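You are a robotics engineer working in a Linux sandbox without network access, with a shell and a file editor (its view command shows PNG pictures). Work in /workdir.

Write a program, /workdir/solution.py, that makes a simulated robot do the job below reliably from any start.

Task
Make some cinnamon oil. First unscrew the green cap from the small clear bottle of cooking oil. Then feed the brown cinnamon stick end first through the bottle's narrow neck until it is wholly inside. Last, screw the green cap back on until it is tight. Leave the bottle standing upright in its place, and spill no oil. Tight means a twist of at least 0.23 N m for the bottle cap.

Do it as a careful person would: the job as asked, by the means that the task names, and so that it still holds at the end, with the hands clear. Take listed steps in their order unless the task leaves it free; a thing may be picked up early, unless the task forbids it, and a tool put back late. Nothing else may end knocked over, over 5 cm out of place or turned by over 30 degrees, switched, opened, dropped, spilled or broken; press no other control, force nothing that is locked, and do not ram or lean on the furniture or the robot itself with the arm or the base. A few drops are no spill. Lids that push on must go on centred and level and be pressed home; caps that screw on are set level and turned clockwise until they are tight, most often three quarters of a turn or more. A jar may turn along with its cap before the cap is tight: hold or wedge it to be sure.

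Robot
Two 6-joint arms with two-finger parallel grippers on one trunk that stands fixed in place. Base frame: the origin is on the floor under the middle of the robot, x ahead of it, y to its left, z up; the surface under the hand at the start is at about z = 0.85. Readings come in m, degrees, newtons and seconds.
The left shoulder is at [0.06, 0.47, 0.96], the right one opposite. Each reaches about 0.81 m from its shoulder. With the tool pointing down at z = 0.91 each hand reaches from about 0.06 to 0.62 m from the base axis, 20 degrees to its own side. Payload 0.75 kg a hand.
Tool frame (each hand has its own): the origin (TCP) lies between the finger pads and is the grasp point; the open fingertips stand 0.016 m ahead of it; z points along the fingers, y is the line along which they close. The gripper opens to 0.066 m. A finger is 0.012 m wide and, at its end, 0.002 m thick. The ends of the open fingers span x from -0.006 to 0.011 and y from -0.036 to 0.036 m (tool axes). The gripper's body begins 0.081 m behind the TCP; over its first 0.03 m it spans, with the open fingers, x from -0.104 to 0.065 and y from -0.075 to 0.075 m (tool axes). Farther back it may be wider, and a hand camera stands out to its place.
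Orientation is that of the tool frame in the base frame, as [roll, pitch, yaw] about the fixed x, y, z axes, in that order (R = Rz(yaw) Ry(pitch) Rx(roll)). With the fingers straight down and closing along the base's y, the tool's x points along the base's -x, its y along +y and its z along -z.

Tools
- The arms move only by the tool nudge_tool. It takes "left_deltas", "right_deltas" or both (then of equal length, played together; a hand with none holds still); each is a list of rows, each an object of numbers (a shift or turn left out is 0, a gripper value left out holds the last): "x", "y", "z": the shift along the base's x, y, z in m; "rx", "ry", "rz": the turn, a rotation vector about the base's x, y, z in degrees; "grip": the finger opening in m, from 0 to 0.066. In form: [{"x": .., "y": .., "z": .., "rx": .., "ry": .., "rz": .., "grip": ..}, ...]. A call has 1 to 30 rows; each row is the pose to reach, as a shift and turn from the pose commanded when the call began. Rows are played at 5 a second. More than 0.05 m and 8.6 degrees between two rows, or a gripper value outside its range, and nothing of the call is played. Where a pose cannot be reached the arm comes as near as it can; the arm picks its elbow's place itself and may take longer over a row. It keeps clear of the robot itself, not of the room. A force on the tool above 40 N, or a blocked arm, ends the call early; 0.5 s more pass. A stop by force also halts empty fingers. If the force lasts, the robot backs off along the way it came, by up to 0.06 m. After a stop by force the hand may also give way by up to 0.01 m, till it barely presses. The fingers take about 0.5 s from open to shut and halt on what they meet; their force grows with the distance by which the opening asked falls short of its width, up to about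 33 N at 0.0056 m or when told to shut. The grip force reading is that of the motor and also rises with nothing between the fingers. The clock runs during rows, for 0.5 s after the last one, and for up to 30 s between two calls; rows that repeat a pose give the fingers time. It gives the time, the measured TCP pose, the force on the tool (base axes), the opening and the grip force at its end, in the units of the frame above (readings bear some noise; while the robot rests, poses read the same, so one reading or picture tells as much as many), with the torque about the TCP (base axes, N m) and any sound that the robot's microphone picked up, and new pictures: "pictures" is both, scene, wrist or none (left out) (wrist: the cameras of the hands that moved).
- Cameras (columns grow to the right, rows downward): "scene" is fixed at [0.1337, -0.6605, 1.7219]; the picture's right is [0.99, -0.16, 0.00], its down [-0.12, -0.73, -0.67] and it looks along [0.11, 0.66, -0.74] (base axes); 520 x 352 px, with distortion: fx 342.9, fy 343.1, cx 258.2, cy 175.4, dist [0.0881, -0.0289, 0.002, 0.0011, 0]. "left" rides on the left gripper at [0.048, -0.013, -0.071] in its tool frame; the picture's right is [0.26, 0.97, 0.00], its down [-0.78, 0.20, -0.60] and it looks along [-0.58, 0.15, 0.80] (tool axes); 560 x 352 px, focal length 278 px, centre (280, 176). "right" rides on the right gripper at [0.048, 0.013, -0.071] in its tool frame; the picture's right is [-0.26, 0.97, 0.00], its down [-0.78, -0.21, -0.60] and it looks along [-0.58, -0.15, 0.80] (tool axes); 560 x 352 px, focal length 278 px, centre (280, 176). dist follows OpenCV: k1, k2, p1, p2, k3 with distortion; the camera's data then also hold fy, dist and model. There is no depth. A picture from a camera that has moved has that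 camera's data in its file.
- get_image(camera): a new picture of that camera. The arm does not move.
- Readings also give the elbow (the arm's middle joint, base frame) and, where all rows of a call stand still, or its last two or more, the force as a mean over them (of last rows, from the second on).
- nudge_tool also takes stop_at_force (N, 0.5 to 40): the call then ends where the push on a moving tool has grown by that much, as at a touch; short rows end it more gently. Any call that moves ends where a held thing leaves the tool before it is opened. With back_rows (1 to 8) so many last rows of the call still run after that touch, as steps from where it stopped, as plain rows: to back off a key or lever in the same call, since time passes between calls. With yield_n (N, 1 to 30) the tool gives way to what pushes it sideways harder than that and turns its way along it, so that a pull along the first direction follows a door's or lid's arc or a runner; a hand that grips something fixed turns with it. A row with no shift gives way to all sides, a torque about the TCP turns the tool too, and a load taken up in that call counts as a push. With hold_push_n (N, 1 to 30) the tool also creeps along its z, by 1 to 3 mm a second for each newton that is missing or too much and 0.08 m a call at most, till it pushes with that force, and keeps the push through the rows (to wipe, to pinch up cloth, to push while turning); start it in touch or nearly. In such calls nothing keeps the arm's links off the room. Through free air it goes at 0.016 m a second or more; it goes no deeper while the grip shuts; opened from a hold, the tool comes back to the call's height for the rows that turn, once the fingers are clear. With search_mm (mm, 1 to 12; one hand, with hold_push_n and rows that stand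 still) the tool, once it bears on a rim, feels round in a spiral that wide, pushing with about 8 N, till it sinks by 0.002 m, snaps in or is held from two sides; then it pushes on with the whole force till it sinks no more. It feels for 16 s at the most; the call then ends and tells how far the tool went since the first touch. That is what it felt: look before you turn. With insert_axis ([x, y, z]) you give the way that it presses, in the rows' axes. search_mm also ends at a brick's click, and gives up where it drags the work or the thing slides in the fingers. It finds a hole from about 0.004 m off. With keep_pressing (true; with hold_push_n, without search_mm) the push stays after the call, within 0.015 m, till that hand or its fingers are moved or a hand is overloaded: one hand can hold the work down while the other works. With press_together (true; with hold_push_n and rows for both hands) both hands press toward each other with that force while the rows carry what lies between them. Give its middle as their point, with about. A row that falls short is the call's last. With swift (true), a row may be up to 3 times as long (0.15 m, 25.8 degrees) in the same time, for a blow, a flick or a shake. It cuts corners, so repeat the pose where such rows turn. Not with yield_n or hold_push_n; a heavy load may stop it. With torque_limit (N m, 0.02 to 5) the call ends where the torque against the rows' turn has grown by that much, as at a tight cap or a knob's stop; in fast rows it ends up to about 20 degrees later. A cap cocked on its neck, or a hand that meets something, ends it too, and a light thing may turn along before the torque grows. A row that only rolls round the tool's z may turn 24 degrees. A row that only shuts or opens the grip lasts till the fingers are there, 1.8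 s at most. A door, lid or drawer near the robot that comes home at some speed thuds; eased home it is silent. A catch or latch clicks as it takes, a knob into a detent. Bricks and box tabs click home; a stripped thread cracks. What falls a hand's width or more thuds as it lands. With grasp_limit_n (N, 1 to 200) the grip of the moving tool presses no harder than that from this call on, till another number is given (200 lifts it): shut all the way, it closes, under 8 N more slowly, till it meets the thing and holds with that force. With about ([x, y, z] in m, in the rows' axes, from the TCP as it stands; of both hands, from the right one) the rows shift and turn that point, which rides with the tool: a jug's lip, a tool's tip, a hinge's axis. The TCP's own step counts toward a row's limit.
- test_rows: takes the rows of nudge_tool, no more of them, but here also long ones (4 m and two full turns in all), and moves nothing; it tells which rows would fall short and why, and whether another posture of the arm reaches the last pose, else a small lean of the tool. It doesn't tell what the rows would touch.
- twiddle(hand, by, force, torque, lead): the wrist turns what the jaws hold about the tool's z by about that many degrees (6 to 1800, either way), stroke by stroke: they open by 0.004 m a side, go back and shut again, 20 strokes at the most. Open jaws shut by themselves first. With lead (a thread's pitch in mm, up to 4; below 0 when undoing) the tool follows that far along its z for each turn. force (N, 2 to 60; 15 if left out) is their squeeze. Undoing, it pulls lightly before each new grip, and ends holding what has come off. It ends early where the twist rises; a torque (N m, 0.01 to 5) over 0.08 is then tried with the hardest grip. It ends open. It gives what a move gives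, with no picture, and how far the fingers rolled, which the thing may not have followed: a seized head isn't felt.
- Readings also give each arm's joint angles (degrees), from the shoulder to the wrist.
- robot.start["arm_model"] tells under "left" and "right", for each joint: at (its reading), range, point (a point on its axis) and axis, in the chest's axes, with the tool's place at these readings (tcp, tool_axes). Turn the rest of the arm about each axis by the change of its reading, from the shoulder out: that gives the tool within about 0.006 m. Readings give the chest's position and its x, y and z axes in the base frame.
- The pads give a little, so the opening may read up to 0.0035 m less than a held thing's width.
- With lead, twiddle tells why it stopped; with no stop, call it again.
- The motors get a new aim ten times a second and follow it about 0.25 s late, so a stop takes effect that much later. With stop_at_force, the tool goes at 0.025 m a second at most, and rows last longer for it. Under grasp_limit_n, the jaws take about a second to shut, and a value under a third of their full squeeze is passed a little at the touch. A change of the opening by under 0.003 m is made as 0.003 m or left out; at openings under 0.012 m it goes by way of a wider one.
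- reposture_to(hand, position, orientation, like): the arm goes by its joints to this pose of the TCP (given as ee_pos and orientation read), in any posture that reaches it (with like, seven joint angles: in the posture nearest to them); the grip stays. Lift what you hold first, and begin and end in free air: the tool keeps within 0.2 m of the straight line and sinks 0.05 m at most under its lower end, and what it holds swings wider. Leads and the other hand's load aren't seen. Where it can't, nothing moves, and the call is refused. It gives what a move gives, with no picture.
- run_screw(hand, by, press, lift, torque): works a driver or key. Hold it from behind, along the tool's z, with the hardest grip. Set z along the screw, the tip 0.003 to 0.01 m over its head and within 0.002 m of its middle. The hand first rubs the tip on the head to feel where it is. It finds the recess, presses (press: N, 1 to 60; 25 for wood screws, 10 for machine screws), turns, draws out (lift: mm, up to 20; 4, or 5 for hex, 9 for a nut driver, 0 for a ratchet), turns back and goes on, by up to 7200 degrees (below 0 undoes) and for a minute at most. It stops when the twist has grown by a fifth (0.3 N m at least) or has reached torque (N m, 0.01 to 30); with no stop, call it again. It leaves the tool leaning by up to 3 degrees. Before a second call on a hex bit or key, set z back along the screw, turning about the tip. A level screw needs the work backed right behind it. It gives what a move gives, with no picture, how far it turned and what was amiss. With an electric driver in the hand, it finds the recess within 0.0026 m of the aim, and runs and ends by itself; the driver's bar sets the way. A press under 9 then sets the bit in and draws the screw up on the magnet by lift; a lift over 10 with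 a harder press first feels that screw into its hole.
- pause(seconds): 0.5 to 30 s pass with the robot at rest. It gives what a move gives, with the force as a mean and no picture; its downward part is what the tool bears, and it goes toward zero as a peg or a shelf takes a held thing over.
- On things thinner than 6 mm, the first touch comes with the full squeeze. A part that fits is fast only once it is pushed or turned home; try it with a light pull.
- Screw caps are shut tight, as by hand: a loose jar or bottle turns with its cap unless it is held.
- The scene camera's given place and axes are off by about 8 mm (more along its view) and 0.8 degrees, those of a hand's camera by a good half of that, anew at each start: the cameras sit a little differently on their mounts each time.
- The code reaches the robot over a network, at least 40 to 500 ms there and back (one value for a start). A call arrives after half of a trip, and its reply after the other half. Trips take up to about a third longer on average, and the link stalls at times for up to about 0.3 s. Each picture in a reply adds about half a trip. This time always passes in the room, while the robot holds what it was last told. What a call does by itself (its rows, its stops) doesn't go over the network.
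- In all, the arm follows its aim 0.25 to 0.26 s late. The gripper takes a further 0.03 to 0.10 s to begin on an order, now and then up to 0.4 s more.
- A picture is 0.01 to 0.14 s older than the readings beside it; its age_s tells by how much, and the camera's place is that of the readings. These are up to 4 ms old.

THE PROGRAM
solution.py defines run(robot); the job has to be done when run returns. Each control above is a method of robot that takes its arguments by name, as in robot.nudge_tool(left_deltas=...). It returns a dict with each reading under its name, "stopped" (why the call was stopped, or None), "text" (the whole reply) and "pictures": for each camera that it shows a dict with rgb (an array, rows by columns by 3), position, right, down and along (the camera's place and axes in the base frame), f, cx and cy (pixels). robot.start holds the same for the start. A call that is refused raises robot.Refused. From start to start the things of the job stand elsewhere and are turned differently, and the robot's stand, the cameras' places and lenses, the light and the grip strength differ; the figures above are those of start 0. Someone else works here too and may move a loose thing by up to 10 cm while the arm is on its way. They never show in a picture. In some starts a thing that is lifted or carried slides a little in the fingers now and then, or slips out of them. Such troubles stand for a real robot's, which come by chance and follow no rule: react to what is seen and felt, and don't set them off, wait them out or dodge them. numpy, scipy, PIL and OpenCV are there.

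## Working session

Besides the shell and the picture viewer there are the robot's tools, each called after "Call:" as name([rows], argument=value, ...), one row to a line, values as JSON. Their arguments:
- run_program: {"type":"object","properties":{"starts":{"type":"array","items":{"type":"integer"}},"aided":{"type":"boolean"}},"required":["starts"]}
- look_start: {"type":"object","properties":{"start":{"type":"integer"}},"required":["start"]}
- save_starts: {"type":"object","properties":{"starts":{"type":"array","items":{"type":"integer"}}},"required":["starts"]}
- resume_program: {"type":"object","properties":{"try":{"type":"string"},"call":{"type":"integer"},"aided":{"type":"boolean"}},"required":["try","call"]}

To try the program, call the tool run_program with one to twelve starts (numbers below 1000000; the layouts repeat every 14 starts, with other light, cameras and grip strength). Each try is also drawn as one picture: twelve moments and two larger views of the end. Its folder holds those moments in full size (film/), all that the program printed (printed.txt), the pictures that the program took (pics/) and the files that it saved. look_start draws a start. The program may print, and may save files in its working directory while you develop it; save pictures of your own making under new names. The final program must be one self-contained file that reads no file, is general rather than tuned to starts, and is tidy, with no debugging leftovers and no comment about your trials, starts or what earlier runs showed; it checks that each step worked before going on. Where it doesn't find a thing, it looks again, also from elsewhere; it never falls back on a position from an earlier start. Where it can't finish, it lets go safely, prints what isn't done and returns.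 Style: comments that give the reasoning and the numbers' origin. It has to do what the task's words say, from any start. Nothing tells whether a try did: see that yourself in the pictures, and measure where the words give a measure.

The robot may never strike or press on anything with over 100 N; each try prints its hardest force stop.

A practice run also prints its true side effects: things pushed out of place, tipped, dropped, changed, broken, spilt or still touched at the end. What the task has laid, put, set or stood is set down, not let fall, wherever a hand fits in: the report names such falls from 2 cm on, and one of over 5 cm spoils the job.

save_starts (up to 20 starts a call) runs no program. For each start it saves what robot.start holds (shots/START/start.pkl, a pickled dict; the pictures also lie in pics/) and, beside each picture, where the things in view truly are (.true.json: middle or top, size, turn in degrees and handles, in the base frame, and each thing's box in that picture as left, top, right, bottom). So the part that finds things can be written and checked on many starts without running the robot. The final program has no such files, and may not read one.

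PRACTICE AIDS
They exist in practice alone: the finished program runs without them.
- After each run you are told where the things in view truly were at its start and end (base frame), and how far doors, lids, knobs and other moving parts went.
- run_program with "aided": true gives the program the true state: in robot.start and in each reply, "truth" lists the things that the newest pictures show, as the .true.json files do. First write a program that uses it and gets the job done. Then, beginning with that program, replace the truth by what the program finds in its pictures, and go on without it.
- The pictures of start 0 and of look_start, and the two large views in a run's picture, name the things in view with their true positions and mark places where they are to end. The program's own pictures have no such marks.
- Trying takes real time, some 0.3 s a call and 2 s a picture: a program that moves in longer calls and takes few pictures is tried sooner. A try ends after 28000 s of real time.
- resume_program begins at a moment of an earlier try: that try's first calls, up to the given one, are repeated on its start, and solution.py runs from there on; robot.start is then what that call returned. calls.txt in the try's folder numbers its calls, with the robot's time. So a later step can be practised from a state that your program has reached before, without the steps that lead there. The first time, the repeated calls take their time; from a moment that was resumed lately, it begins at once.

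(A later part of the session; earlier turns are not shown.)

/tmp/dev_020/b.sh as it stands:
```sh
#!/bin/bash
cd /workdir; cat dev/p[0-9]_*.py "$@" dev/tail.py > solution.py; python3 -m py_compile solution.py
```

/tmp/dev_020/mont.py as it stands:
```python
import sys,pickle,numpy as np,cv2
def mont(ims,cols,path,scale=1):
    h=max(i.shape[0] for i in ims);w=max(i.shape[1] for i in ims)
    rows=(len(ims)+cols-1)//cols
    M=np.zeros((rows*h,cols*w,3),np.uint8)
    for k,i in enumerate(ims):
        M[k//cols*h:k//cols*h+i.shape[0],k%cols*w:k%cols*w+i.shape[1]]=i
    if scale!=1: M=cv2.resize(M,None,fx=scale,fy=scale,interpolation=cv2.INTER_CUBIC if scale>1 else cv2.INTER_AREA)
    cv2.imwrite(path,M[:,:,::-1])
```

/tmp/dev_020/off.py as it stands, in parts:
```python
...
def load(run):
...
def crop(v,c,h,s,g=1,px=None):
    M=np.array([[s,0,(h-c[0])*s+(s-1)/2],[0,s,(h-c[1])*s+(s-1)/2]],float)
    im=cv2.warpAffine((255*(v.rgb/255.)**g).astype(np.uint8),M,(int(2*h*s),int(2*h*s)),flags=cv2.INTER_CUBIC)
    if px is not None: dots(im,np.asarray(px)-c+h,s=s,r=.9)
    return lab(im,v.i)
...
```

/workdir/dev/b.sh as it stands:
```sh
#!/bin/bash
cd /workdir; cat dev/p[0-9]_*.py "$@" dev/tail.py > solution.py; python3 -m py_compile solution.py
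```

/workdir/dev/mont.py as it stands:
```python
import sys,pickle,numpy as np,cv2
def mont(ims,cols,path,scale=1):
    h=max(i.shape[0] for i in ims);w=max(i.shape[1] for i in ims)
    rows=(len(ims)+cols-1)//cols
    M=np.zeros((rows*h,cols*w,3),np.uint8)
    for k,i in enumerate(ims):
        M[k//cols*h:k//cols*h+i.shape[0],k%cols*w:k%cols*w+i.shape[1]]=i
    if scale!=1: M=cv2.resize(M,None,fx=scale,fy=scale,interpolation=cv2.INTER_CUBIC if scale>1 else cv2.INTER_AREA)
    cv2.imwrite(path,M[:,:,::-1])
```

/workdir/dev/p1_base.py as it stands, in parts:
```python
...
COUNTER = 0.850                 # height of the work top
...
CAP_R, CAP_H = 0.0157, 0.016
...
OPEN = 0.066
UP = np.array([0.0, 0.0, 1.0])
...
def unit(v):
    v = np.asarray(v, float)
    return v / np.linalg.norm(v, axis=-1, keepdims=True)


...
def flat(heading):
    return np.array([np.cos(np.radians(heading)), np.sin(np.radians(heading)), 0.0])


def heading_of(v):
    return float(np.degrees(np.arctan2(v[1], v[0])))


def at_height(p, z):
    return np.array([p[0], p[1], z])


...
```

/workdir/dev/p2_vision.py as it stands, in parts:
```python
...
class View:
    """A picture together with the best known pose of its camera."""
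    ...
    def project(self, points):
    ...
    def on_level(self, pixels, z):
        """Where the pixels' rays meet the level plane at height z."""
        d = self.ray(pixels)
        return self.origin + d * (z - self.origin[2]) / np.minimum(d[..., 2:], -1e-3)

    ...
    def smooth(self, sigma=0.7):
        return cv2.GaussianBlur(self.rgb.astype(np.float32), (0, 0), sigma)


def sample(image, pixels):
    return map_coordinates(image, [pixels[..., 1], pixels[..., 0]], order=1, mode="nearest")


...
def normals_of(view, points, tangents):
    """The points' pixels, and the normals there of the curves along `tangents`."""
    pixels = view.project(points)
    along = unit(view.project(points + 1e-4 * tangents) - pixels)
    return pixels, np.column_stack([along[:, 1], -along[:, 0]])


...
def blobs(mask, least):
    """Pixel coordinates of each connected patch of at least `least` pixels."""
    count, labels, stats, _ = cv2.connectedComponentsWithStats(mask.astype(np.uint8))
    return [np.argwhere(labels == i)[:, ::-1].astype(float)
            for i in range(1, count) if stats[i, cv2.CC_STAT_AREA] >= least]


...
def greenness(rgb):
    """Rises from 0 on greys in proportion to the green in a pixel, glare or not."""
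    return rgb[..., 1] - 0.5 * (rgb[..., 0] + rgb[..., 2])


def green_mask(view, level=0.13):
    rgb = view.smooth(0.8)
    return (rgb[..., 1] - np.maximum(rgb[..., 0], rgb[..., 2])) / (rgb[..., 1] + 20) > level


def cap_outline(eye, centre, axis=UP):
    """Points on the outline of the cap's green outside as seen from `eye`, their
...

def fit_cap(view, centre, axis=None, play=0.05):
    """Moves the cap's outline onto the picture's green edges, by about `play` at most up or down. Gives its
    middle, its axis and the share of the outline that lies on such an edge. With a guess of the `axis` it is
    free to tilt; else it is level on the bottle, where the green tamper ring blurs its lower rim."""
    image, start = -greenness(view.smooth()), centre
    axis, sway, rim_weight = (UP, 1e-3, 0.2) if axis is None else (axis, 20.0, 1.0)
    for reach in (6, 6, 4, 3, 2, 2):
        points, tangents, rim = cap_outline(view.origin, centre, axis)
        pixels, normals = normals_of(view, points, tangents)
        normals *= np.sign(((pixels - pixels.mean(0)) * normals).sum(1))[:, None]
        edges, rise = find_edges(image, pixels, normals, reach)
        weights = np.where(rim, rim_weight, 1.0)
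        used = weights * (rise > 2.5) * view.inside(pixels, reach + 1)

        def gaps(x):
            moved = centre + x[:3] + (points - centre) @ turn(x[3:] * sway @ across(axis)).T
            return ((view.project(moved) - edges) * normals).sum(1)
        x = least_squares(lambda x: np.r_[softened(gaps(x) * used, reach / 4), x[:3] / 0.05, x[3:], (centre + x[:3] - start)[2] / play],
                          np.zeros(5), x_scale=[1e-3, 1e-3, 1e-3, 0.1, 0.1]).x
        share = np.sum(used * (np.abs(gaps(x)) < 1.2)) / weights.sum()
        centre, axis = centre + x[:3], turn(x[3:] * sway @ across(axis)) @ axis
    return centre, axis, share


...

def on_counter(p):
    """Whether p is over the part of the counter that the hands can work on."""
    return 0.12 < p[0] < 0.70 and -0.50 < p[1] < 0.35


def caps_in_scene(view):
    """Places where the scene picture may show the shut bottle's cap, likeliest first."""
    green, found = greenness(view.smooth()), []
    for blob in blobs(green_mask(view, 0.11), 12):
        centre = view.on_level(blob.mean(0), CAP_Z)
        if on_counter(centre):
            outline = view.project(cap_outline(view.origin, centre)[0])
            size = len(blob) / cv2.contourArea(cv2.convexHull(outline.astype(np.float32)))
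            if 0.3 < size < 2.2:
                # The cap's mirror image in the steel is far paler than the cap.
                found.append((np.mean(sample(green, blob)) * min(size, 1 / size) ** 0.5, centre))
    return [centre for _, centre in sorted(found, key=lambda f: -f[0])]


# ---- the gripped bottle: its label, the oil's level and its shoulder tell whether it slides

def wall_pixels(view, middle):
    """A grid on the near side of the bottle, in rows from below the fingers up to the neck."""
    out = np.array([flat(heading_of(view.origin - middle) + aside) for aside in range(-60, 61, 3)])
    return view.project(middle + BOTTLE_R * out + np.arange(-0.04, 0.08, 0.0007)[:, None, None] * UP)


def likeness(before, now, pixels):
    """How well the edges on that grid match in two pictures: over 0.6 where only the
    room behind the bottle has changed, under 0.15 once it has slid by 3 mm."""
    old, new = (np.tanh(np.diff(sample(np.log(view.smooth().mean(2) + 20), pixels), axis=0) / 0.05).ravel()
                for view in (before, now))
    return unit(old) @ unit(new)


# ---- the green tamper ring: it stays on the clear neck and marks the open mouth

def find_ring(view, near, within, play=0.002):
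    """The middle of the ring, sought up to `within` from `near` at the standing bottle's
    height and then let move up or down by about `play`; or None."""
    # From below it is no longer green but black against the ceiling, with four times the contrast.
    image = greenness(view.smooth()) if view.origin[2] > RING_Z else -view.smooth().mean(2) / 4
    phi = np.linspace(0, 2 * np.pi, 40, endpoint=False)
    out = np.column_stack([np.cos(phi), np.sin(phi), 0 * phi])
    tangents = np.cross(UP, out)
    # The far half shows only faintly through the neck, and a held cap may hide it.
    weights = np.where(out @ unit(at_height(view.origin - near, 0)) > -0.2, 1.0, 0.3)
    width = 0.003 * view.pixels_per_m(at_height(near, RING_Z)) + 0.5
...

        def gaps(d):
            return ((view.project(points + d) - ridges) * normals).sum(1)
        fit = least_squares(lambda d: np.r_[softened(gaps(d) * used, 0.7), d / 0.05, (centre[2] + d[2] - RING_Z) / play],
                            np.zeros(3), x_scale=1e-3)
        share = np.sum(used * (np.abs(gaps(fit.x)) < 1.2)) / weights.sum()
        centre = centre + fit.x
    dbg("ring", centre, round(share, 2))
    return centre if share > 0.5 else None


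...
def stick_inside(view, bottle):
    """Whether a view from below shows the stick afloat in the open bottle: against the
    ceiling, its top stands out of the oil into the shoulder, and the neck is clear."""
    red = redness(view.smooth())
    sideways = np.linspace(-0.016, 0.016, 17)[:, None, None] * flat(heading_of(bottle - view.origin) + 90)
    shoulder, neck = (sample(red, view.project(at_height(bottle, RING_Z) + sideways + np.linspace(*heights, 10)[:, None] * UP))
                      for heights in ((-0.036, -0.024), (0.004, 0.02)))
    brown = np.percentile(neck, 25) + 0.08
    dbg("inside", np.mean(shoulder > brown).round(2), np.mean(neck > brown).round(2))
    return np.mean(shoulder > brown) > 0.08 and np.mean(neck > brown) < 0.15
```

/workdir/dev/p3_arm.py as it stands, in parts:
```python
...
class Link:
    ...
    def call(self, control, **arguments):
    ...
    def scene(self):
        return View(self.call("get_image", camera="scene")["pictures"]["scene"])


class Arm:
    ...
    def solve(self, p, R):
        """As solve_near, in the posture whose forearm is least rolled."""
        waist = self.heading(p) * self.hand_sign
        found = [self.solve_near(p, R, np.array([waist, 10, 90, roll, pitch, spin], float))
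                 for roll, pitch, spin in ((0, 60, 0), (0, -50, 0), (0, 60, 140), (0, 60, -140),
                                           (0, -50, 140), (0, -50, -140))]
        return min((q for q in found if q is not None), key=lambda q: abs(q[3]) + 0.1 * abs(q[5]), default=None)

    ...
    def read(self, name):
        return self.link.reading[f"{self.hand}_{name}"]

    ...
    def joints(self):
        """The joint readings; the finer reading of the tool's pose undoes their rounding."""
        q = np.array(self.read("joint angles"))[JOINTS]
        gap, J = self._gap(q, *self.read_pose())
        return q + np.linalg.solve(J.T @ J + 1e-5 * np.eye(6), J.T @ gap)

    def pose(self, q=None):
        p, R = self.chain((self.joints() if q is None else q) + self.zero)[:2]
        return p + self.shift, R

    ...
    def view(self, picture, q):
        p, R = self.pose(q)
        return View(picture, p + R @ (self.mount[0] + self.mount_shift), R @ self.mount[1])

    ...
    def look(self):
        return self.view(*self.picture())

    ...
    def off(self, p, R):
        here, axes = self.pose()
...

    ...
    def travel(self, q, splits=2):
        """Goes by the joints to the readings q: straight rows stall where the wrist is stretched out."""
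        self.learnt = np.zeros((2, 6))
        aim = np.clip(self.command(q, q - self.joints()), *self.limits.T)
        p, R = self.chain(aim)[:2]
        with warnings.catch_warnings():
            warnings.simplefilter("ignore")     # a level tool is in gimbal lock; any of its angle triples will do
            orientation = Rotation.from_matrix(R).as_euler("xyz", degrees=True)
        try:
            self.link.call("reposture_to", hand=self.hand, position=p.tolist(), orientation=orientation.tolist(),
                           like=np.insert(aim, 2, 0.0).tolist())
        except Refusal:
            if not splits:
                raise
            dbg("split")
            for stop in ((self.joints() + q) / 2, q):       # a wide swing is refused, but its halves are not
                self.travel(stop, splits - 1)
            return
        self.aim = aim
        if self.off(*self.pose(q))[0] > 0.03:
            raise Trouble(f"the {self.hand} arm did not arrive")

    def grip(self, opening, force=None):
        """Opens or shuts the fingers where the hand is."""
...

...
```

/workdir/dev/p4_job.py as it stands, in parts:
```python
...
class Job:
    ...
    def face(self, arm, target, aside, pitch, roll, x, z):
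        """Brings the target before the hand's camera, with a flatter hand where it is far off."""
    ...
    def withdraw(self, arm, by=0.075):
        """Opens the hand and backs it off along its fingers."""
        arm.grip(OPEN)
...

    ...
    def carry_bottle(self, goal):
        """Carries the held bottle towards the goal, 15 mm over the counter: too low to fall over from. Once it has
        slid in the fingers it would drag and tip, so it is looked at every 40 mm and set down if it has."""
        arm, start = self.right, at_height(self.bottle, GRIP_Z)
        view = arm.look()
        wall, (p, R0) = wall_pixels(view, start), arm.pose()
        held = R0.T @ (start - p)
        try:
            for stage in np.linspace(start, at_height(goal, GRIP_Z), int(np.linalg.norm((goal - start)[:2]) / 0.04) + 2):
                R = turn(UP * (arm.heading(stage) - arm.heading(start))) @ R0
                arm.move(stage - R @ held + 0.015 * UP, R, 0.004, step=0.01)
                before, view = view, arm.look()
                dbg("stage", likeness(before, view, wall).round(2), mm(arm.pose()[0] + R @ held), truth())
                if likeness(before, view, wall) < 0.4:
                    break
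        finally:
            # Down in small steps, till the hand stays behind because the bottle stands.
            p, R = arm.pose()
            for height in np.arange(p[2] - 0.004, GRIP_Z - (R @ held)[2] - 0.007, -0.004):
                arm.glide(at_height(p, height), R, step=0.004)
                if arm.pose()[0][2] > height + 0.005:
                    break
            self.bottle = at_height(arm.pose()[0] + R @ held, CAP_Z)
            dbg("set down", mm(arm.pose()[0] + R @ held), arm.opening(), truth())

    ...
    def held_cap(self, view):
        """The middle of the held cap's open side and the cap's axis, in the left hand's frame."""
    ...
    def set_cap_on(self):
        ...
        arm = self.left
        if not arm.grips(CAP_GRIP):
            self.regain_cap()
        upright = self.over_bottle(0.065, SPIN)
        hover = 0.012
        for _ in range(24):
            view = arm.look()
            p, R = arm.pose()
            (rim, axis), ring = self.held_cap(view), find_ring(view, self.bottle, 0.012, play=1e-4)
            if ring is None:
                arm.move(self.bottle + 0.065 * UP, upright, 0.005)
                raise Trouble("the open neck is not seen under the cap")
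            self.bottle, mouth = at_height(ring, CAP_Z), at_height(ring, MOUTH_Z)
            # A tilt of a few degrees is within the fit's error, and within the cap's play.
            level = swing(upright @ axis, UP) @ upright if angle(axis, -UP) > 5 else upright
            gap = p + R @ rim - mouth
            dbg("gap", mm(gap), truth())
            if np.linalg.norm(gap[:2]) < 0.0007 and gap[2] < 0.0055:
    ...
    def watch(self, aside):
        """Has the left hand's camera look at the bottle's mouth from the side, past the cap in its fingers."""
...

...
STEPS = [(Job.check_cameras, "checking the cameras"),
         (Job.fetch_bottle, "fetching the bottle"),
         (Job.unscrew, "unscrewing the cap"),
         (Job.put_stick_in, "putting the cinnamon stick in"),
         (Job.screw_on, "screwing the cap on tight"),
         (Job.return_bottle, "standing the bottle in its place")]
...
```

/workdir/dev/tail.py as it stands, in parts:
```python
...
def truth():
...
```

```bash
cd /workdir; python3 - <<'E'
def sub(p,*pairs):
    s=open(p).read()
    for a,b in pairs:
        assert s.count(a)==1,(p,a,s.count(a)); s=s.replace(a,b)
    open(p,'w').write(s)
sub('dev/p3_arm.py',
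('''        """As solve_near, in the posture whose forearm is least rolled."""''','''        """As solve_near, in the posture whose forearm is least rolled; where that is
        nearly a tie, in the one whose wrist is bent as at the start."""'''),
('''        return min((q for q in found if q is not None), key=lambda q: abs(q[3]) + 0.1 * abs(q[5]), default=None)''',
'''        return min((q for q in found if q is not None), key=lambda q: abs(q[3]) + 0.1 * abs(q[5]) + 50 * (q[4] < 0), default=None)'''),
('''            for stop in ((self.joints() + q) / 2, q):       # a wide swing is refused, but its halves are not
''','''            # A wide swing is refused, but its parts are not. Don't stop where the wrist is stretched out.
            stops = np.linspace(self.joints(), q, 7)[[3, 2, 4]]
            for stop in (max(stops, key=lambda stop: min(abs(stop[4]), 15)), q):
'''))
sub('dev/p2_vision.py',
('''def find_ring(view, near, within, play=0.002):
    """The middle of the ring, sought up to `within` from `near` at the standing bottle's
    height and then let move up or down by about `play`; or None."""''','''def find_ring(view, near, within, play=0.002, least=0.5):
    """The middle of the ring, sought up to `within` from `near` at the standing bottle's height
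    and then let move up or down by about `play`; None if less than the share `least` of it shows."""'''),
("return centre if share > 0.5 else None","return centre if share > least else None"),
("((-0.036, -0.024), (0.004, 0.02)))","((-0.038, -0.026), (0.01, 0.026)))"),
("np.percentile(neck, 25) + 0.08","np.median([shoulder, neck]) + 0.08        # the stick covers less than half of either"))
sub('dev/p4_job.py',
("            (rim, axis), ring = self.held_cap(view), find_ring(view, self.bottle, 0.012, play=1e-4)\n",
 "            rim, axis = self.held_cap(view)\n            ring = find_ring(view, self.bottle, 0.012, play=1e-4, least=0.3)    # the cap hides half of it\n"),
("GRIP_Z - (R @ held)[2] - 0.007, -0.004)","GRIP_Z - (R @ held)[2] - 0.009, -0.004)"),
("if arm.pose()[0][2] > height + 0.005:","if arm.pose()[0][2] > height + 0.007:"))
E
cat > dev/t9.py <<'E'
exec(open('/workdir/dev/off.py').read().split("if __name__")[0])
import re
for run in sorted(glob.glob('/workdir/runs/02[34]_*')):
    run=run.split('/')[-1]; L,V=load(run); T=open(f'/workdir/runs/{run}/dbg.txt').read().split('\n'); out=[]
    dbg=lambda *a:None
    for l in T:
        m=re.match(r'\[(\d+) .*?\] before bottle \[([^]]*)\].*cin\(-?\d+,-?\d+,(\d+)',l)
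        if not m: continue
        b=np.array(m.group(2).split(),float)/1e3
        if b[2]>1.016: continue
        v=V[max(k for k in V if k<=int(m.group(1)))]
        dbg=lambda *a:out.append('%s:%.2f/%.2f'%('IN' if int(m.group(3))>900 else 'out',a[1],a[2]))
        stick_inside(v,b)
    print(run,*out[:7])
E
python3 dev/t9.py
```

```text
023_start12 out:0.00/0.00 out:0.00/0.00 IN:0.34/0.00 IN:0.34/0.00
023_start17 out:0.00/0.00 IN:0.34/0.00 IN:0.34/0.00
023_start18 out:0.00/0.00 IN:0.26/0.00 IN:0.26/0.00
023_start23 out:0.00/0.00 IN:0.32/0.00 IN:0.32/0.00
023_start25 out:0.00/0.00 IN:0.32/0.00 IN:0.32/0.00
023_start7 out:0.00/0.00 out:0.00/0.00 IN:0.17/0.00 IN:0.18/0.00
024_start23 out:0.00/0.00 IN:0.26/0.00 IN:0.25/0.00
024_start26 out:0.00/0.00 out:0.00/0.00 IN:0.25/0.00 IN:0.25/0.00 IN:0.24/0.00 IN:0.24/0.00 IN:0.24/0.00
024_start27 out:0.00/0.00 IN:0.28/0.00 IN:0.29/0.00
024_start29 out:0.00/0.00 IN:0.36/0.00 IN:0.36/0.00 IN:0.36/0.00
024_start30 out:0.00/0.00 out:0.00/0.00 IN:0.16/0.00 IN:0.15/0.00 IN:0.15/0.00
024_start31 out:0.00/0.00 IN:0.25/0.00 IN:0.25/0.00
024_start32 out:0.00/0.00 IN:0.19/0.00 IN:0.20/0.00
024_start33 out:0.00/0.00 IN:0.31/0.00 IN:0.31/0.00
024_start34 out:0.00/0.00 IN:0.31/0.00 IN:0.29/0.00
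024_start35 out:0.00/0.00 out:0.00/0.00 out:0.00/0.00 out:0.00/0.00 out:0.00/0.00 out:0.00/0.00 out:0.00/0.00
024_start36 out:0.00/0.00 out:0.00/0.00 IN:0.28/0.00 IN:0.29/0.00
024_start37 out:0.00/0.00 IN:0.32/0.00 IN:0.34/0.00
```

```bash
cd /workdir; sed -i 's/np.mean(shoulder > brown) > 0.08/np.mean(shoulder > brown) > 0.06/' dev/p2_vision.py
cat > dev/x5.py <<'E'

def _drop(job):
    import random
    r=random.Random(int(abs(job.left.zero[3])*1e6))
    job.watch(r.choice((-25,25,0)))
    job.withdraw(job.right); job.holding=False
    try: job.left.grip(OPEN)
    except Trouble as t: dbg(t)
    job.link.call("pause",seconds=3); job.link.scene(); dbg("DROPPED",truth())
def _see(job):
    t=[x for x in _TRUTH[0] if x['name']=='bottle cap' and abs(x['size'][0]-.032)<.0011 and abs(x['size'][2]-.016)<.0011]
    dbg(t)
    if t:
        c=np.array(t[0]['centre'])
        for a in ((0,80,0,-0.03,0.13),(0,55,0,-0.01,0.07),(40,55,0,-0.01,0.07),(-40,55,0,-0.01,0.07)):
            try:
                if job.face(job.left,c,*a): job.left.look(); dbg('seen',a)
            except Trouble as e: dbg(e)
STEPS[3:]=[(_drop,'drop'),(_see,'see')]
E
dev/b.sh dev/x5.py
```

```text
(no output)
```

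Call:
run_program(starts=[0,1,2,3,4,5,6,8,9,10], aided=true)

```text
start 0: the program ran to its end; ended at 172 s after 91 calls; force stops 0; side effects: oil/cap is still touched; picture: runs/025_start0/film.png
truly, at the start (base frame, m): cooking oil bottle middle [0.305, 0.061, 0.939], turned -155.0 degrees; cinnamon stick middle [0.459, -0.028, 0.856], turned 14.0 degrees; saucepan lid middle [0.5, 0.717, 0.965], turned 90.0 degrees; teaspoon middle [0.54, -0.54, 0.857], turned 90.0 degrees; dahlia middle [0.66, 0.388, 0.952], turned -1.0 degrees; bottle cap middle [0.305, 0.061, 1.023], turned -155.0 degrees; bud vase middle [0.633, 0.4, 0.917], turned 0.0 degrees; saucepan middle [0.5, 0.8, 0.899], turned 90.0 degrees; bottle cap middle [0.569, 0.18, 0.961], turned 0.0 degrees
truly, at the end (base frame, m): cooking oil bottle middle [0.328, 0.124, 0.939], turned -158.0 degrees; cinnamon stick middle [0.459, -0.028, 0.856], turned 14.0 degrees; bottle cap middle [0.17, 0.202, 0.841], turned -145.0 degrees; bottle cap middle [0.569, 0.18, 0.961], turned 0.0 degrees; chilli sauce bottle middle [0.569, 0.18, 0.908], turned 0.0 degrees; ceramic pot middle [0.703, -0.015, 0.902], turned 80.0 degrees
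Done: the stick is in the oil, the cap is tight and the bottle stands in its place.

start 1: the program ran to its end; ended at 200 s after 105 calls; force stops 0; side effects: oil was pushed out of place; picture: runs/025_start1/film.png
truly, at the start (base frame, m): cooking oil bottle middle [0.497, 0.099, 0.939], turned 145.0 degrees; cinnamon stick middle [0.477, -0.046, 0.856], turned 45.0 degrees; saucepan lid middle [0.5, 0.617, 0.965], turned 90.0 degrees; saucepan middle [0.5, 0.7, 0.899], turned 90.0 degrees; teaspoon middle [0.54, -0.64, 0.857], turned 90.0 degrees; bottle cap middle [0.497, 0.099, 1.023], turned 145.0 degrees; dahlia middle [0.66, 0.288, 0.952], turned -1.0 degrees
truly, at the end (base frame, m): cooking oil bottle middle [0.339, 0.116, 0.939], turned 157.0 degrees; cinnamon stick middle [0.477, -0.046, 0.856], turned 45.0 degrees; bottle cap middle [0.328, 0.481, 0.858], turned 83.0 degrees; saucepan lid middle [0.5, 0.617, 0.965], turned 90.0 degrees; saucepan middle [0.5, 0.7, 0.899], turned 90.0 degrees; bud vase middle [0.633, 0.3, 0.917], turned 0.0 degrees; bottle cap middle [0.691, 0.169, 0.961], turned 0.0 degrees; chilli sauce bottle middle [0.691, 0.169, 0.908], turned 0.0 degrees; ceramic pot middle [0.703, -0.115, 0.902], turned 80.0 degrees; dahlia middle [0.66, 0.288, 0.952], turned -1.0 degrees
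Done: the stick is in the oil, the cap is tight and the bottle stands in its place.

start 2: the program ran to its end; ended at 200 s after 116 calls; force stops 0; side effects: oil was pushed out of place; picture: runs/025_start2/film.png
truly, at the start (base frame, m): cooking oil bottle middle [0.498, -0.001, 0.939], turned -175.0 degrees; cinnamon stick middle [0.454, -0.162, 0.856], turned 49.0 degrees; saucepan lid middle [0.55, 0.717, 0.965], turned 90.0 degrees; teaspoon middle [0.59, -0.54, 0.857], turned 90.0 degrees
truly, at the end (base frame, m): cooking oil bottle middle [0.324, 0.125, 0.939], turned -158.0 degrees; cinnamon stick middle [0.454, -0.162, 0.856], turned 49.0 degrees; bottle cap middle [0.305, 0.216, 0.858], turned -70.0 degrees; bud vase middle [0.683, 0.4, 0.917], turned 0.0 degrees; bottle cap middle [0.741, 0.118, 0.961], turned 0.0 degrees
Done: the stick is in the oil, the cap is tight and the bottle stands in its place.

start 3: the program ran to its end; ended at 176 s after 103 calls; force stops 0; side effects: none; picture: runs/025_start3/film.png
truly, at the start (base frame, m): cooking oil bottle middle [0.397, 0.108, 0.939], turned 91.0 degrees; cinnamon stick middle [0.398, -0.294, 0.856], turned 40.0 degrees; saucepan lid middle [0.5, 0.617, 0.965], turned 90.0 degrees; saucepan middle [0.5, 0.7, 0.899], turned 90.0 degrees; bottle cap middle [0.397, 0.108, 1.023], turned 91.0 degrees; teaspoon middle [0.54, -0.64, 0.857], turned 90.0 degrees
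truly, at the end (base frame, m): cooking oil bottle middle [0.338, 0.12, 0.939], turned 97.0 degrees; cinnamon stick middle [0.398, -0.294, 0.856], turned 40.0 degrees; bottle cap middle [0.291, 0.174, 0.858], turned 53.0 degrees; bottle cap middle [0.582, 0.08, 0.961], turned 0.0 degrees; chilli sauce bottle middle [0.582, 0.08, 0.908], turned 0.0 degrees; bud vase middle [0.633, 0.3, 0.917], turned 0.0 degrees; dahlia middle [0.66, 0.288, 0.952], turned -1.0 degrees; ceramic pot middle [0.703, -0.115, 0.902], turned 80.0 degrees; saucepan lid middle [0.5, 0.617, 0.965], turned 90.0 degrees
Done: the stick is in the oil, the cap is tight and the bottle stands in its place.

start 4: the program ran to its end; ended at 148 s after 70 calls; force stops 0; side effects: none; picture: runs/025_start4/film.png
truly, at the start (base frame, m): cooking oil bottle middle [0.336, 0.114, 0.939], turned 50.0 degrees; cinnamon stick middle [0.466, -0.178, 0.856], turned 178.0 degrees; bottle cap middle [0.336, 0.114, 1.023], turned 50.0 degrees; bottle cap middle [0.56, 0.08, 0.961], turned 0.0 degrees; chilli sauce bottle middle [0.56, 0.08, 0.908], turned 0.0 degrees; teaspoon middle [0.59, -0.64, 0.857], turned 90.0 degrees
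truly, at the end (base frame, m): cooking oil bottle middle [0.335, 0.114, 0.939], turned 50.0 degrees; cinnamon stick middle [0.466, -0.178, 0.856], turned 178.0 degrees; bottle cap middle [0.32, 0.169, 0.858], turned 116.0 degrees; bottle cap middle [0.56, 0.08, 0.961], turned 0.0 degrees; chilli sauce bottle middle [0.56, 0.08, 0.908], turned 0.0 degrees; bud vase middle [0.683, 0.3, 0.917], turned 0.0 degrees; dahlia middle [0.71, 0.288, 0.952], turned -1.0 degrees
Done: the stick is in the oil, the cap is tight and the bottle stands in its place.

start 5: the program ran to its end; ended at 166 s after 100 calls; force stops 0; side effects: none; picture: runs/025_start5/film.png
truly, at the start (base frame, m): cooking oil bottle middle [0.412, 0.045, 0.939], turned 116.0 degrees; cinnamon stick middle [0.524, -0.243, 0.856], turned 115.0 degrees; saucepan lid middle [0.55, 0.517, 0.965], turned 90.0 degrees; saucepan middle [0.55, 0.6, 0.899], turned 90.0 degrees
truly, at the end (base frame, m): cooking oil bottle middle [0.327, 0.129, 0.939], turned 127.0 degrees; cinnamon stick middle [0.524, -0.243, 0.856], turned 115.0 degrees; bottle cap middle [0.297, 0.242, 0.858], turned 16.0 degrees; bottle cap middle [0.618, -0.02, 0.961], turned 0.0 degrees; chilli sauce bottle middle [0.618, -0.02, 0.908], turned 0.0 degrees; saucepan lid middle [0.55, 0.517, 0.965], turned 90.0 degrees; saucepan middle [0.55, 0.6, 0.899], turned 90.0 degrees; bud vase middle [0.683, 0.2, 0.917], turned 0.0 degrees
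Done: the stick is in the oil, the cap is tight and the bottle stands in its place.

start 6: the program ran to its end; ended at 179 s after 91 calls; force stops 0; side effects: none; picture: runs/025_start6/film.png
truly, at the start (base frame, m): cooking oil bottle middle [0.309, 0.001, 0.939], turned 167.0 degrees; cinnamon stick middle [0.397, -0.06, 0.856], turned 0.0 degrees; saucepan lid middle [0.5, 0.717, 0.965], turned 90.0 degrees; teaspoon middle [0.54, -0.54, 0.857], turned 90.0 degrees; bottle cap middle [0.517, 0.18, 0.961], turned 0.0 degrees; dahlia middle [0.66, 0.388, 0.952], turned -1.0 degrees; bud vase middle [0.633, 0.4, 0.917], turned 0.0 degrees; saucepan middle [0.5, 0.8, 0.899], turned 90.0 degrees
truly, at the end (base frame, m): cooking oil bottle middle [0.341, 0.111, 0.939], turned 171.0 degrees; cinnamon stick middle [0.397, -0.06, 0.856], turned 0.0 degrees; bottle cap middle [0.517, 0.18, 0.961], turned 0.0 degrees; chilli sauce bottle middle [0.517, 0.18, 0.908], turned 0.0 degrees; dahlia middle [0.66, 0.388, 0.952], turned -1.0 degrees; bud vase middle [0.633, 0.4, 0.917], turned 0.0 degrees
Done: the stick is in the oil, the cap is tight and the bottle stands in its place.

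start 8: the program ran to its end; ended at 287 s after 152 calls; force stops 0; side effects: none; picture: runs/025_start8/film.png
truly, at the start (base frame, m): cooking oil bottle middle [0.423, 0.092, 0.939], turned -46.0 degrees; cinnamon stick middle [0.326, -0.064, 0.856], turned 37.0 degrees; saucepan lid middle [0.5, 0.667, 0.965], turned 90.0 degrees; teaspoon middle [0.54, -0.59, 0.857], turned 90.0 degrees; saucepan middle [0.5, 0.75, 0.899], turned 90.0 degrees; bottle cap middle [0.423, 0.092, 1.023], turned -46.0 degrees; dahlia middle [0.66, 0.338, 0.952], turned -1.0 degrees; bud vase middle [0.633, 0.35, 0.917], turned 0.0 degrees
truly, at the end (base frame, m): cooking oil bottle middle [0.324, 0.125, 0.939], turned -31.0 degrees; cinnamon stick middle [0.326, -0.064, 0.856], turned 37.0 degrees; bottle cap middle [0.328, 0.21, 0.858], turned -142.0 degrees; chilli sauce bottle middle [0.579, 0.13, 0.908], turned 0.0 degrees; bottle cap middle [0.579, 0.13, 0.961], turned 0.0 degrees; bud vase middle [0.633, 0.35, 0.917], turned 0.0 degrees; dahlia middle [0.66, 0.338, 0.952], turned -1.0 degrees; ceramic pot middle [0.703, -0.065, 0.902], turned 80.0 degrees; saucepan lid middle [0.5, 0.667, 0.965], turned 90.0 degrees
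Done: the stick is in the oil, the cap is tight and the bottle stands in its place.

start 9: the program ran to its end; ended at 190 s after 107 calls; force stops 0; side effects: oil was pushed out of place; picture: runs/025_start9/film.png
truly, at the start (base frame, m): cooking oil bottle middle [0.268, -0.03, 0.939], turned -31.0 degrees; cinnamon stick middle [0.455, -0.054, 0.856], turned 5.0 degrees; saucepan lid middle [0.5, 0.667, 0.965], turned 90.0 degrees; teaspoon middle [0.54, -0.59, 0.857], turned 90.0 degrees; saucepan middle [0.5, 0.75, 0.899], turned 90.0 degrees; dahlia middle [0.66, 0.338, 0.952], turned -1.0 degrees; bud vase middle [0.633, 0.35, 0.917], turned 0.0 degrees
truly, at the end (base frame, m): cooking oil bottle middle [0.338, 0.12, 0.939], turned -31.0 degrees; cinnamon stick middle [0.455, -0.054, 0.856], turned 5.0 degrees; bottle cap middle [0.422, 0.296, 0.858], turned -115.0 degrees; bud vase middle [0.633, 0.35, 0.917], turned 0.0 degrees; chilli sauce bottle middle [0.602, 0.13, 0.908], turned 0.0 degrees; bottle cap middle [0.602, 0.13, 0.961], turned 0.0 degrees; dahlia middle [0.66, 0.338, 0.952], turned -1.0 degrees; saucepan lid middle [0.5, 0.667, 0.965], turned 90.0 degrees; saucepan middle [0.5, 0.75, 0.899], turned 90.0 degrees; ginger powder jar middle [0.801, 0.41, 0.901], turned -30.0 degrees; jar lid middle [0.801, 0.41, 0.949], turned -30.0 degrees; ceramic pot middle [0.703, -0.065, 0.902], turned 80.0 degrees
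Done: the stick is in the oil, the cap is tight and the bottle stands in its place.

start 10: the program ran to its end; ended at 170 s after 95 calls; force stops 0; side effects: none; picture: runs/025_start10/film.png
truly, at the start (base frame, m): cooking oil bottle middle [0.324, 0.022, 0.939], turned 177.0 degrees; cinnamon stick middle [0.255, -0.14, 0.856], turned -81.0 degrees; saucepan lid middle [0.5, 0.717, 0.965], turned 90.0 degrees; teaspoon middle [0.54, -0.54, 0.857], turned 90.0 degrees; dahlia middle [0.66, 0.388, 0.952], turned -1.0 degrees; saucepan middle [0.5, 0.8, 0.899], turned 90.0 degrees; bud vase middle [0.633, 0.4, 0.917], turned 0.0 degrees; chilli sauce bottle middle [0.517, 0.18, 0.908], turned 0.0 degrees
truly, at the end (base frame, m): cooking oil bottle middle [0.335, 0.118, 0.939], turned 180.0 degrees; cinnamon stick middle [0.255, -0.14, 0.856], turned -81.0 degrees; bottle cap middle [0.301, 0.172, 0.858], turned -9.0 degrees; chilli sauce bottle middle [0.517, 0.18, 0.908], turned 0.0 degrees; bottle cap middle [0.517, 0.18, 0.961], turned 0.0 degrees; bud vase middle [0.633, 0.4, 0.917], turned 0.0 degrees; ceramic pot middle [0.703, -0.015, 0.902], turned 80.0 degrees; dahlia middle [0.66, 0.388, 0.952], turned -1.0 degrees
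Done: the stick is in the oil, the cap is tight and the bottle stands in its place.
```

```bash
cd /workdir; for d in runs/025_*; do echo $d $(grep 'DROPPED' $d/dbg.txt | sed 's/.*coo/coo/') $(grep -c seen $d/dbg.txt) $(grep -h 'SOUND\|TROUBLE\|no free' $d/dbg.txt | cut -c1-80); done
```

```text
runs/025_start0 coo(328,124,939 y-158 t0) cin(459,-28,856 y14 t0) bot(170,202,841 y-145 t0) 4 [160 150s] SOUND heard: thud, thud
runs/025_start1 coo(339,116,939 y157 t0) cin(477,-46,856 y45 t0) bot(328,481,858 y83 t180) 4 [193 177s] SOUND heard: thud, thud
runs/025_start10 coo(335,118,939 y180 t0) cin(255,-140,856 y-81 t0) bot(301,172,858 y-9 t180) 4 [170 150s] SOUND heard: thud
runs/025_start2 coo(324,125,939 y-158 t0) cin(454,-162,856 y49 t0) bot(305,216,858 y-70 t180) 4 [224 183s] SOUND heard: thud
runs/025_start3 coo(338,120,939 y97 t0) cin(398,-294,856 y40 t0) bot(291,174,858 y53 t180) 4 [189 156s] SOUND heard: thud
runs/025_start4 coo(335,114,939 y50 t0) cin(466,-178,856 y178 t0) bot(320,169,858 y116 t180) 4 [109 122s] SOUND heard: thud
runs/025_start5 coo(327,129,939 y127 t0) cin(524,-243,856 y115 t0) bot(297,242,858 y16 t180) 4 [181 148s] SOUND heard: thud
runs/025_start6 coo(341,111,939 y171 t0) cin(397,-60,856 y0 t0) 0 [186 174s] SOUND heard: thud, thud, thud
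runs/025_start8 coo(324,125,939 y-31 t0) cin(326,-64,856 y37 t0) bot(328,210,858 y-142 t180) 4 [295 265s] SOUND heard: thud
runs/025_start9 coo(338,120,939 y-31 t0) cin(455,-54,856 y5 t0) bot(422,296,858 y-115 t180) 4 [196 169s] SOUND heard: thud
```

```bash
cd /workdir; cat > dev/t9.py <<'E'
exec(open('/workdir/dev/off.py').read().split("if __name__")[0])
for run in sorted(glob.glob('/workdir/runs/02[0134]_*'),key=lambda r:(int(r.split('start')[1]),r)):
    L=pickle.load(open(run+'/log.pkl','rb')); out=[]; last=None; T=None; t0=None
    for i,(n,kw,r) in enumerate(L):
        if 'truth' in r and r.get('pictures'): T=r['truth']; rr=r
        if n=='keep' and kw['tag']=='view' and kw['hand']=='left' and 0.026<kw['opening']<0.034 and T:
            c=[x for x in T if x['name']=='bottle cap' and abs(x['size'][0]-.032)<.0011 and abs(x['size'][2]-.016)<.0011]
            if not c: continue
            d=kw['R'].T@(np.array(c[0]['centre'])-kw['p'])
            # use the picture: cap fit in the tool frame
            v=View(kw['pic'],kw['origin'],kw['axes']); best=max((fit_cap(v,kw['p']+kw['R']@[0,0,z],-kw['R'][:,2]) for z in (.006,.012)),key=lambda f:f[2])
            d=kw['R'].T@(best[0]-kw['p'])*1e3
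            if best[2]>0.7 and (last is None or np.linalg.norm(d-last)>1.5): out.append('%.0fs:%s'%(kw['t'],d.round().astype(int))); last=d
    print(run.split('/')[-1],*out)
E
timeout 560 python3 dev/t9.py
```

```text
020_start1 111s:[0 1 6]
020_start2 106s:[1 1 8]
020_start3 99s:[0 0 7]
020_start4 121s:[0 1 8]
020_start5 89s:[1 1 6]
020_start6 121s:[0 1 7]
020_start7 96s:[0 1 6]
023_start7 134s:[0 1 7]
020_start8 115s:[0 1 5]
020_start9 98s:[ 0  1 12]
020_start10 104s:[0 0 5]
020_start11 99s:[-1  0 10] 133s:[-1  0 12]
020_start12 111s:[0 1 9] 145s:[ 2  0 10] 149s:[ 0  1 13] 156s:[ 2  0 11] 192s:[ 0  1 13]
023_start12 140s:[0 1 7] 222s:[2 0 6] 224s:[0 1 8] 229s:[1 0 7] 258s:[0 1 8]
021_start13 93s:[1 0 5] 173s:[1 0 9]
021_start15 109s:[0 0 6]
021_start16 92s:[0 1 9]
021_start17 109s:[1 1 6]
023_start17 132s:[0 1 6]
021_start18 116s:[0 0 4]
023_start18 102s:[0 0 6]
021_start19 96s:[0 1 6] 185s:[ 0  1 12]
021_start20 140s:[-2  1  6]
021_start21 93s:[0 1 7] 125s:[2 0 6] 129s:[0 1 7]
021_start22 103s:[-1  1  7] 138s:[-1  1 10] 208s:[-1  1 12]
021_start23 134s:[0 1 7] 251s:[-1  1 11]
023_start23 351s:[1 1 5]
024_start23 173s:[0 1 5]
021_start24 104s:[1 0 7]
021_start25 104s:[1 1 6] 142s:[ 0  0 13]
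023_start25 133s:[1 0 7]
024_start26 147s:[0 0 6]
024_start27 133s:[1 0 4]
024_start29 136s:[1 1 5]
024_start30 234s:[1 1 7]
024_start31 132s:[0 1 6]
024_start32 116s:[-1  0  7]
024_start33 144s:[-1  1  6]
024_start34 167s:[0 0 7]
024_start35 129s:[0 0 4]
024_start36 325s:[0 1 6]
024_start37 141s:[1 1 6]
```

```bash
cd /workdir; cat > dev/t9.py <<'E'
exec(open('/workdir/dev/off.py').read().split("if __name__")[0])
ims=[]
for s in (0,1,2,3,4,5,8,9,10):
    L,V=load(f'025_start{s}'); ks=[k for k in V if V[k].name=='left'][-4:]
    T=[r for n,k,r in L if r.get('truth')][-1]['truth']
    for k in ks[:2]+ks[3:]:
        v=V[k]; m=green_mask(v); b=max(blobs(m,30),key=len); c=b.mean(0)
        ims.append(crop(v,c,60,1.3))
mont(ims,9,'/workdir/dev/m.png',1)
E
python3 dev/t9.py
```

```text
(no output)
```

View /workdir/dev/m.png

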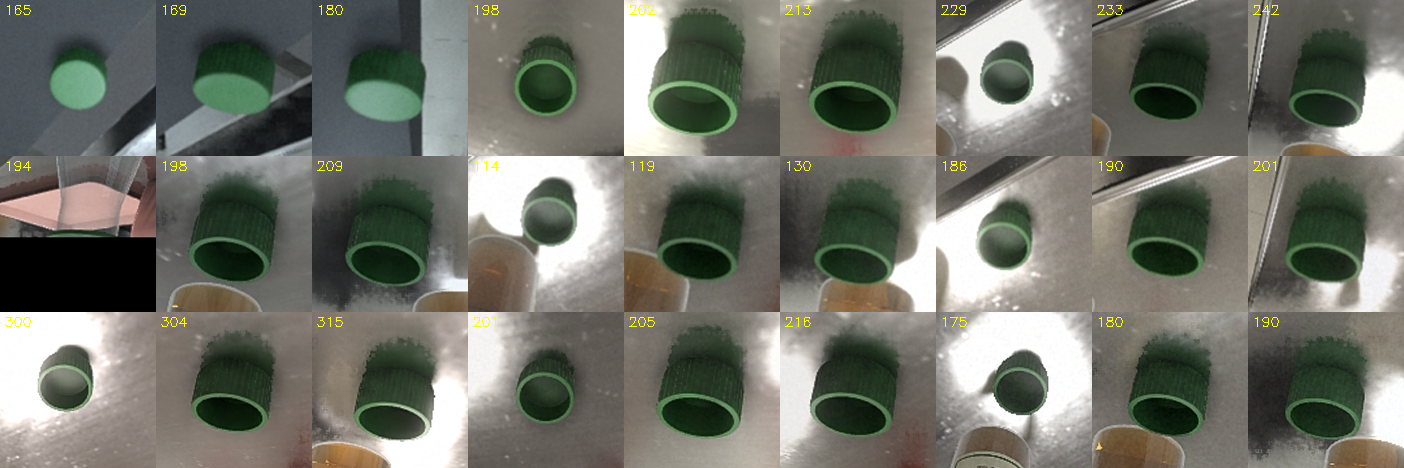

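```bash
cd /workdir; cp -r dev /tmp/dev_025; python3 - <<'E'
def sub(p,*pairs):
    s=open(p).read()
    for a,b in pairs:
        assert s.count(a)==1,(p,a,s.count(a)); s=s.replace(a,b)
    open(p,'w').write(s)
s=open('dev/p2_vision.py').read()
old=s[s.index("def on_counter(p)"):s.index("# ---- the gripped bottle")]
sub('dev/p2_vision.py',(old,'''def on_counter(p):
    """Whether p is over the part of the counter that the hands can work on."""
    return 0.12 < p[0] < 0.70 and -0.50 < p[1] < 0.55


def cap_spots(view, z):
    """Places where the picture may show the cap with its middle at height z, likeliest first."""
    green, found = greenness(view.smooth()), []
    for blob in blobs(green_mask(view, 0.11), 12):
        centre = view.on_level(blob.mean(0), z)
        if on_counter(centre):
            outline = view.project(cap_outline(view.origin, centre)[0])
            size = len(blob) / cv2.contourArea(cv2.convexHull(outline.astype(np.float32)))
            if 0.3 < size < 2.2:
                # The cap's mirror image in the steel is far paler than the cap.
                found.append((np.mean(sample(green, blob)) * min(size, 1 / size) ** 0.5, centre))
    return [centre for _, centre in sorted(found, key=lambda f: -f[0])]


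def fallen_cap(view):
    """The middle and axis of the cap that a close view from above shows on the counter; or None. The axis points
    to the closed side if it lies flat. Which face is which cannot be told if it lies on its side."""
    green, fits = greenness(view.smooth()), []
    steps = np.arange(-0.012, 0.0121, 0.0012)
    shifts = np.stack(np.meshgrid(steps, steps, [0.0]), -1).reshape(-1, 3)
    for spot in cap_spots(view, COUNTER + CAP_H / 2)[:2]:
        for axis, height in [(UP, CAP_H / 2)] + [(flat(heading), CAP_R) for heading in range(0, 180, 15)]:
            centre = at_height(spot, COUNTER + height)
            points, normals, _ = outward(view, centre, axis)
            pixels = view.project(points + shifts[:, None])
            score = np.clip(sample(green, pixels - 2 * normals) - sample(green, pixels + 2 * normals), 0, 12).mean(1)
            fits.append((score.max(), centre + shifts[np.argmax(score)], axis))
    if not fits:
        return None
    _, centre, axis = max(fits, key=lambda fit: fit[0])
    fitted, tilted, share = fit_cap(view, centre, None if axis[2] else axis, play=0.001)
    dbg("fallen", np.round([f[0] for f in fits], 1), (fitted * 1e3).round(), tilted.round(2), round(share, 2))
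    if share < 0.5:
        return None
    if not axis[2]:
        return at_height(fitted, centre[2]), unit(at_height(tilted, 0))
    # The open side has a lit rim, and the inner wall beyond it is less than half as bright.
    out = np.array([flat(heading_of(centre - view.origin) + aside) for aside in range(-40, 41, 5)])
    rim, within = (np.median(sample(view.smooth(0.5).mean(2), view.project(fitted + CAP_H / 2 * UP + radius * out)))
                   for radius in (CAP_R - 0.0013, CAP_R - 0.005))
    dbg("face", round(within / rim, 2))
    return at_height(fitted, centre[2]), UP if within > 0.75 * rim else -UP


'''),
('''def fit_cap(view''','''def outward(view, centre, axis):
    """As cap_outline, with the outline's outward normals in the picture for its tangents."""
    points, tangents, rim = cap_outline(view.origin, centre, axis)
    pixels, normals = normals_of(view, points, tangents)
    return points, normals * np.sign(((pixels - pixels.mean(0)) * normals).sum(1))[:, None], rim


def fit_cap(view'''),
('''        points, tangents, rim = cap_outline(view.origin, centre, axis)
        pixels, normals = normals_of(view, points, tangents)
        normals *= np.sign(((pixels - pixels.mean(0)) * normals).sum(1))[:, None]
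''','''        points, normals, rim = outward(view, centre, axis)
        pixels = view.project(points)
'''))
E
cat > dev/t9.py <<'E'
exec(open('/workdir/dev/off.py').read().split("if __name__")[0])
for s in (0,1,2,3,4,5,8,9,10):
    L,V=load(f'025_start{s}'); ks=[k for k in V if V[k].name=='left'][-4:]
    sc=[V[k] for k in V if V[k].name=='scene'][-1]
    T=[r for n,k,r in L if r.get('truth')][-1]['truth']; print(s,[x['centre'] for x in T if x['name']=='bottle cap' and x['centre'][2]<.9],'scene',np.round(cap_spots(sc,.858)[:3],3).tolist())
    for k in ks[:2]: fallen_cap(V[k])
E
python3 dev/t9.py
```

```text
0 [[0.17, 0.202, 0.841]] scene [[0.175, 0.182, 0.858]]
fallen [9.6 8.2 6.8 6.1 7.2 8.2 8.1 8.  8.  8.1 8.2 8.  8.3] [166. 209. 857.] [-0.  0.  1.] 0.63
face 1.04
fallen [4.5 4.4 4.7 4.1 5.5 3.9 3.4 3.8 3.7 3.5 3.8 3.6 3.5] [160. 224. 866.] [0.73 0.66 0.17] 0.39
1 [[0.328, 0.481, 0.858]] scene [[0.331, 0.474, 0.858]]
fallen [10.5 11.1 11.4 10.8  9.8  7.7  6.6  5.7  5.4  5.9  7.   8.5 10.2] [324. 481. 865.] [0.94 0.33 0.07] 0.67
fallen [9.8 5.7 6.  5.2 4.8 5.4 6.5 5.  5.6 5.7 5.6 5.  4.6] [325. 482. 859.] [-0. -0.  1.] 0.94
face 0.32
2 [[0.305, 0.216, 0.858]] scene []
fallen [9.6 8.1 6.7 5.5 4.5 4.9 6.3 6.8 7.7 7.6 7.9 8.  8.1] [311. 211. 858.] [-0. -0.  1.] 0.89
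face 0.39
fallen [9.  4.3 6.  5.9 4.3 5.3 6.3 5.5 4.1 4.8 5.6 5.6 4.3] [311. 212. 859.] [-0. -0.  1.] 0.92
face 0.19
3 [[0.291, 0.174, 0.858]] scene [[0.28, 0.171, 0.858]]
fallen [9.5 5.6 7.3 5.5 5.3 5.8 6.6 5.2 4.8 5.7 5.9 5.9 4.6] [286. 176. 858.] [-0. -0.  1.] 0.93
face 0.23
4 [[0.32, 0.169, 0.858]] scene []
fallen [10.1  6.9  6.6  6.3  5.1  5.5  6.3  6.9  7.8  7.5  8.   8.3  8.5] [316. 169. 857.] [0. 0. 1.] 0.94
face 0.38
fallen [9.6 5.  6.7 5.7 5.1 5.6 6.8 5.3 4.7 5.1 5.7 5.9 4.4] [316. 169. 858.] [-0. -0.  1.] 0.94
face 0.23
5 [[0.297, 0.242, 0.858]] scene [[0.295, 0.246, 0.858]]
fallen [10.8  8.8  7.7  6.5  6.   6.4  6.8  7.3  8.6  9.   9.   9.2  8.6] [302. 235. 857.] [-0. -0.  1.] 0.94
face 0.4
fallen [9.8 5.4 7.1 7.3 5.3 5.9 7.5 6.6 5.3 5.6 6.2 6.3 5.3] [302. 236. 858.] [0. 0. 1.] 0.94
face 0.24
8 [[0.328, 0.21, 0.858]] scene []
fallen [9.6 4.7 6.2 7.8 5.3 5.3 7.1 6.1 4.8 5.2 5.9 6.1 5.3] [334. 208. 858.] [-0. -0.  1.] 0.93
face 0.21
9 [[0.422, 0.296, 0.858]] scene []
fallen [10.3  9.7  9.4  8.1  6.6  5.3  4.8  5.8  7.3  8.4  9.9  9.8  9.8] [420. 297. 858.] [-0.  0.  1.] 0.97
face 0.26
fallen [9.4 5.4 4.4 5.6 6.4 4.9 4.5 5.9 6.5 5.  4.9 6.4 6.1] [419. 298. 859.] [-0.  0.  1.] 0.96
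face 0.25
10 [[0.301, 0.172, 0.858]] scene []
fallen [10.2  7.2  6.5  5.3  5.3  5.7  6.2  7.4  9.   8.5  7.9  8.1  8. ] [299. 173. 858.] [-0. -0.  1.] 0.98
face 0.56
fallen [9.5 5.7 7.6 5.7 5.4 6.  6.9 5.5 4.9 6.1 6.4 6.2 5. ] [299. 174. 859.] [-0. -0.  1.] 0.93
face 0.31
```

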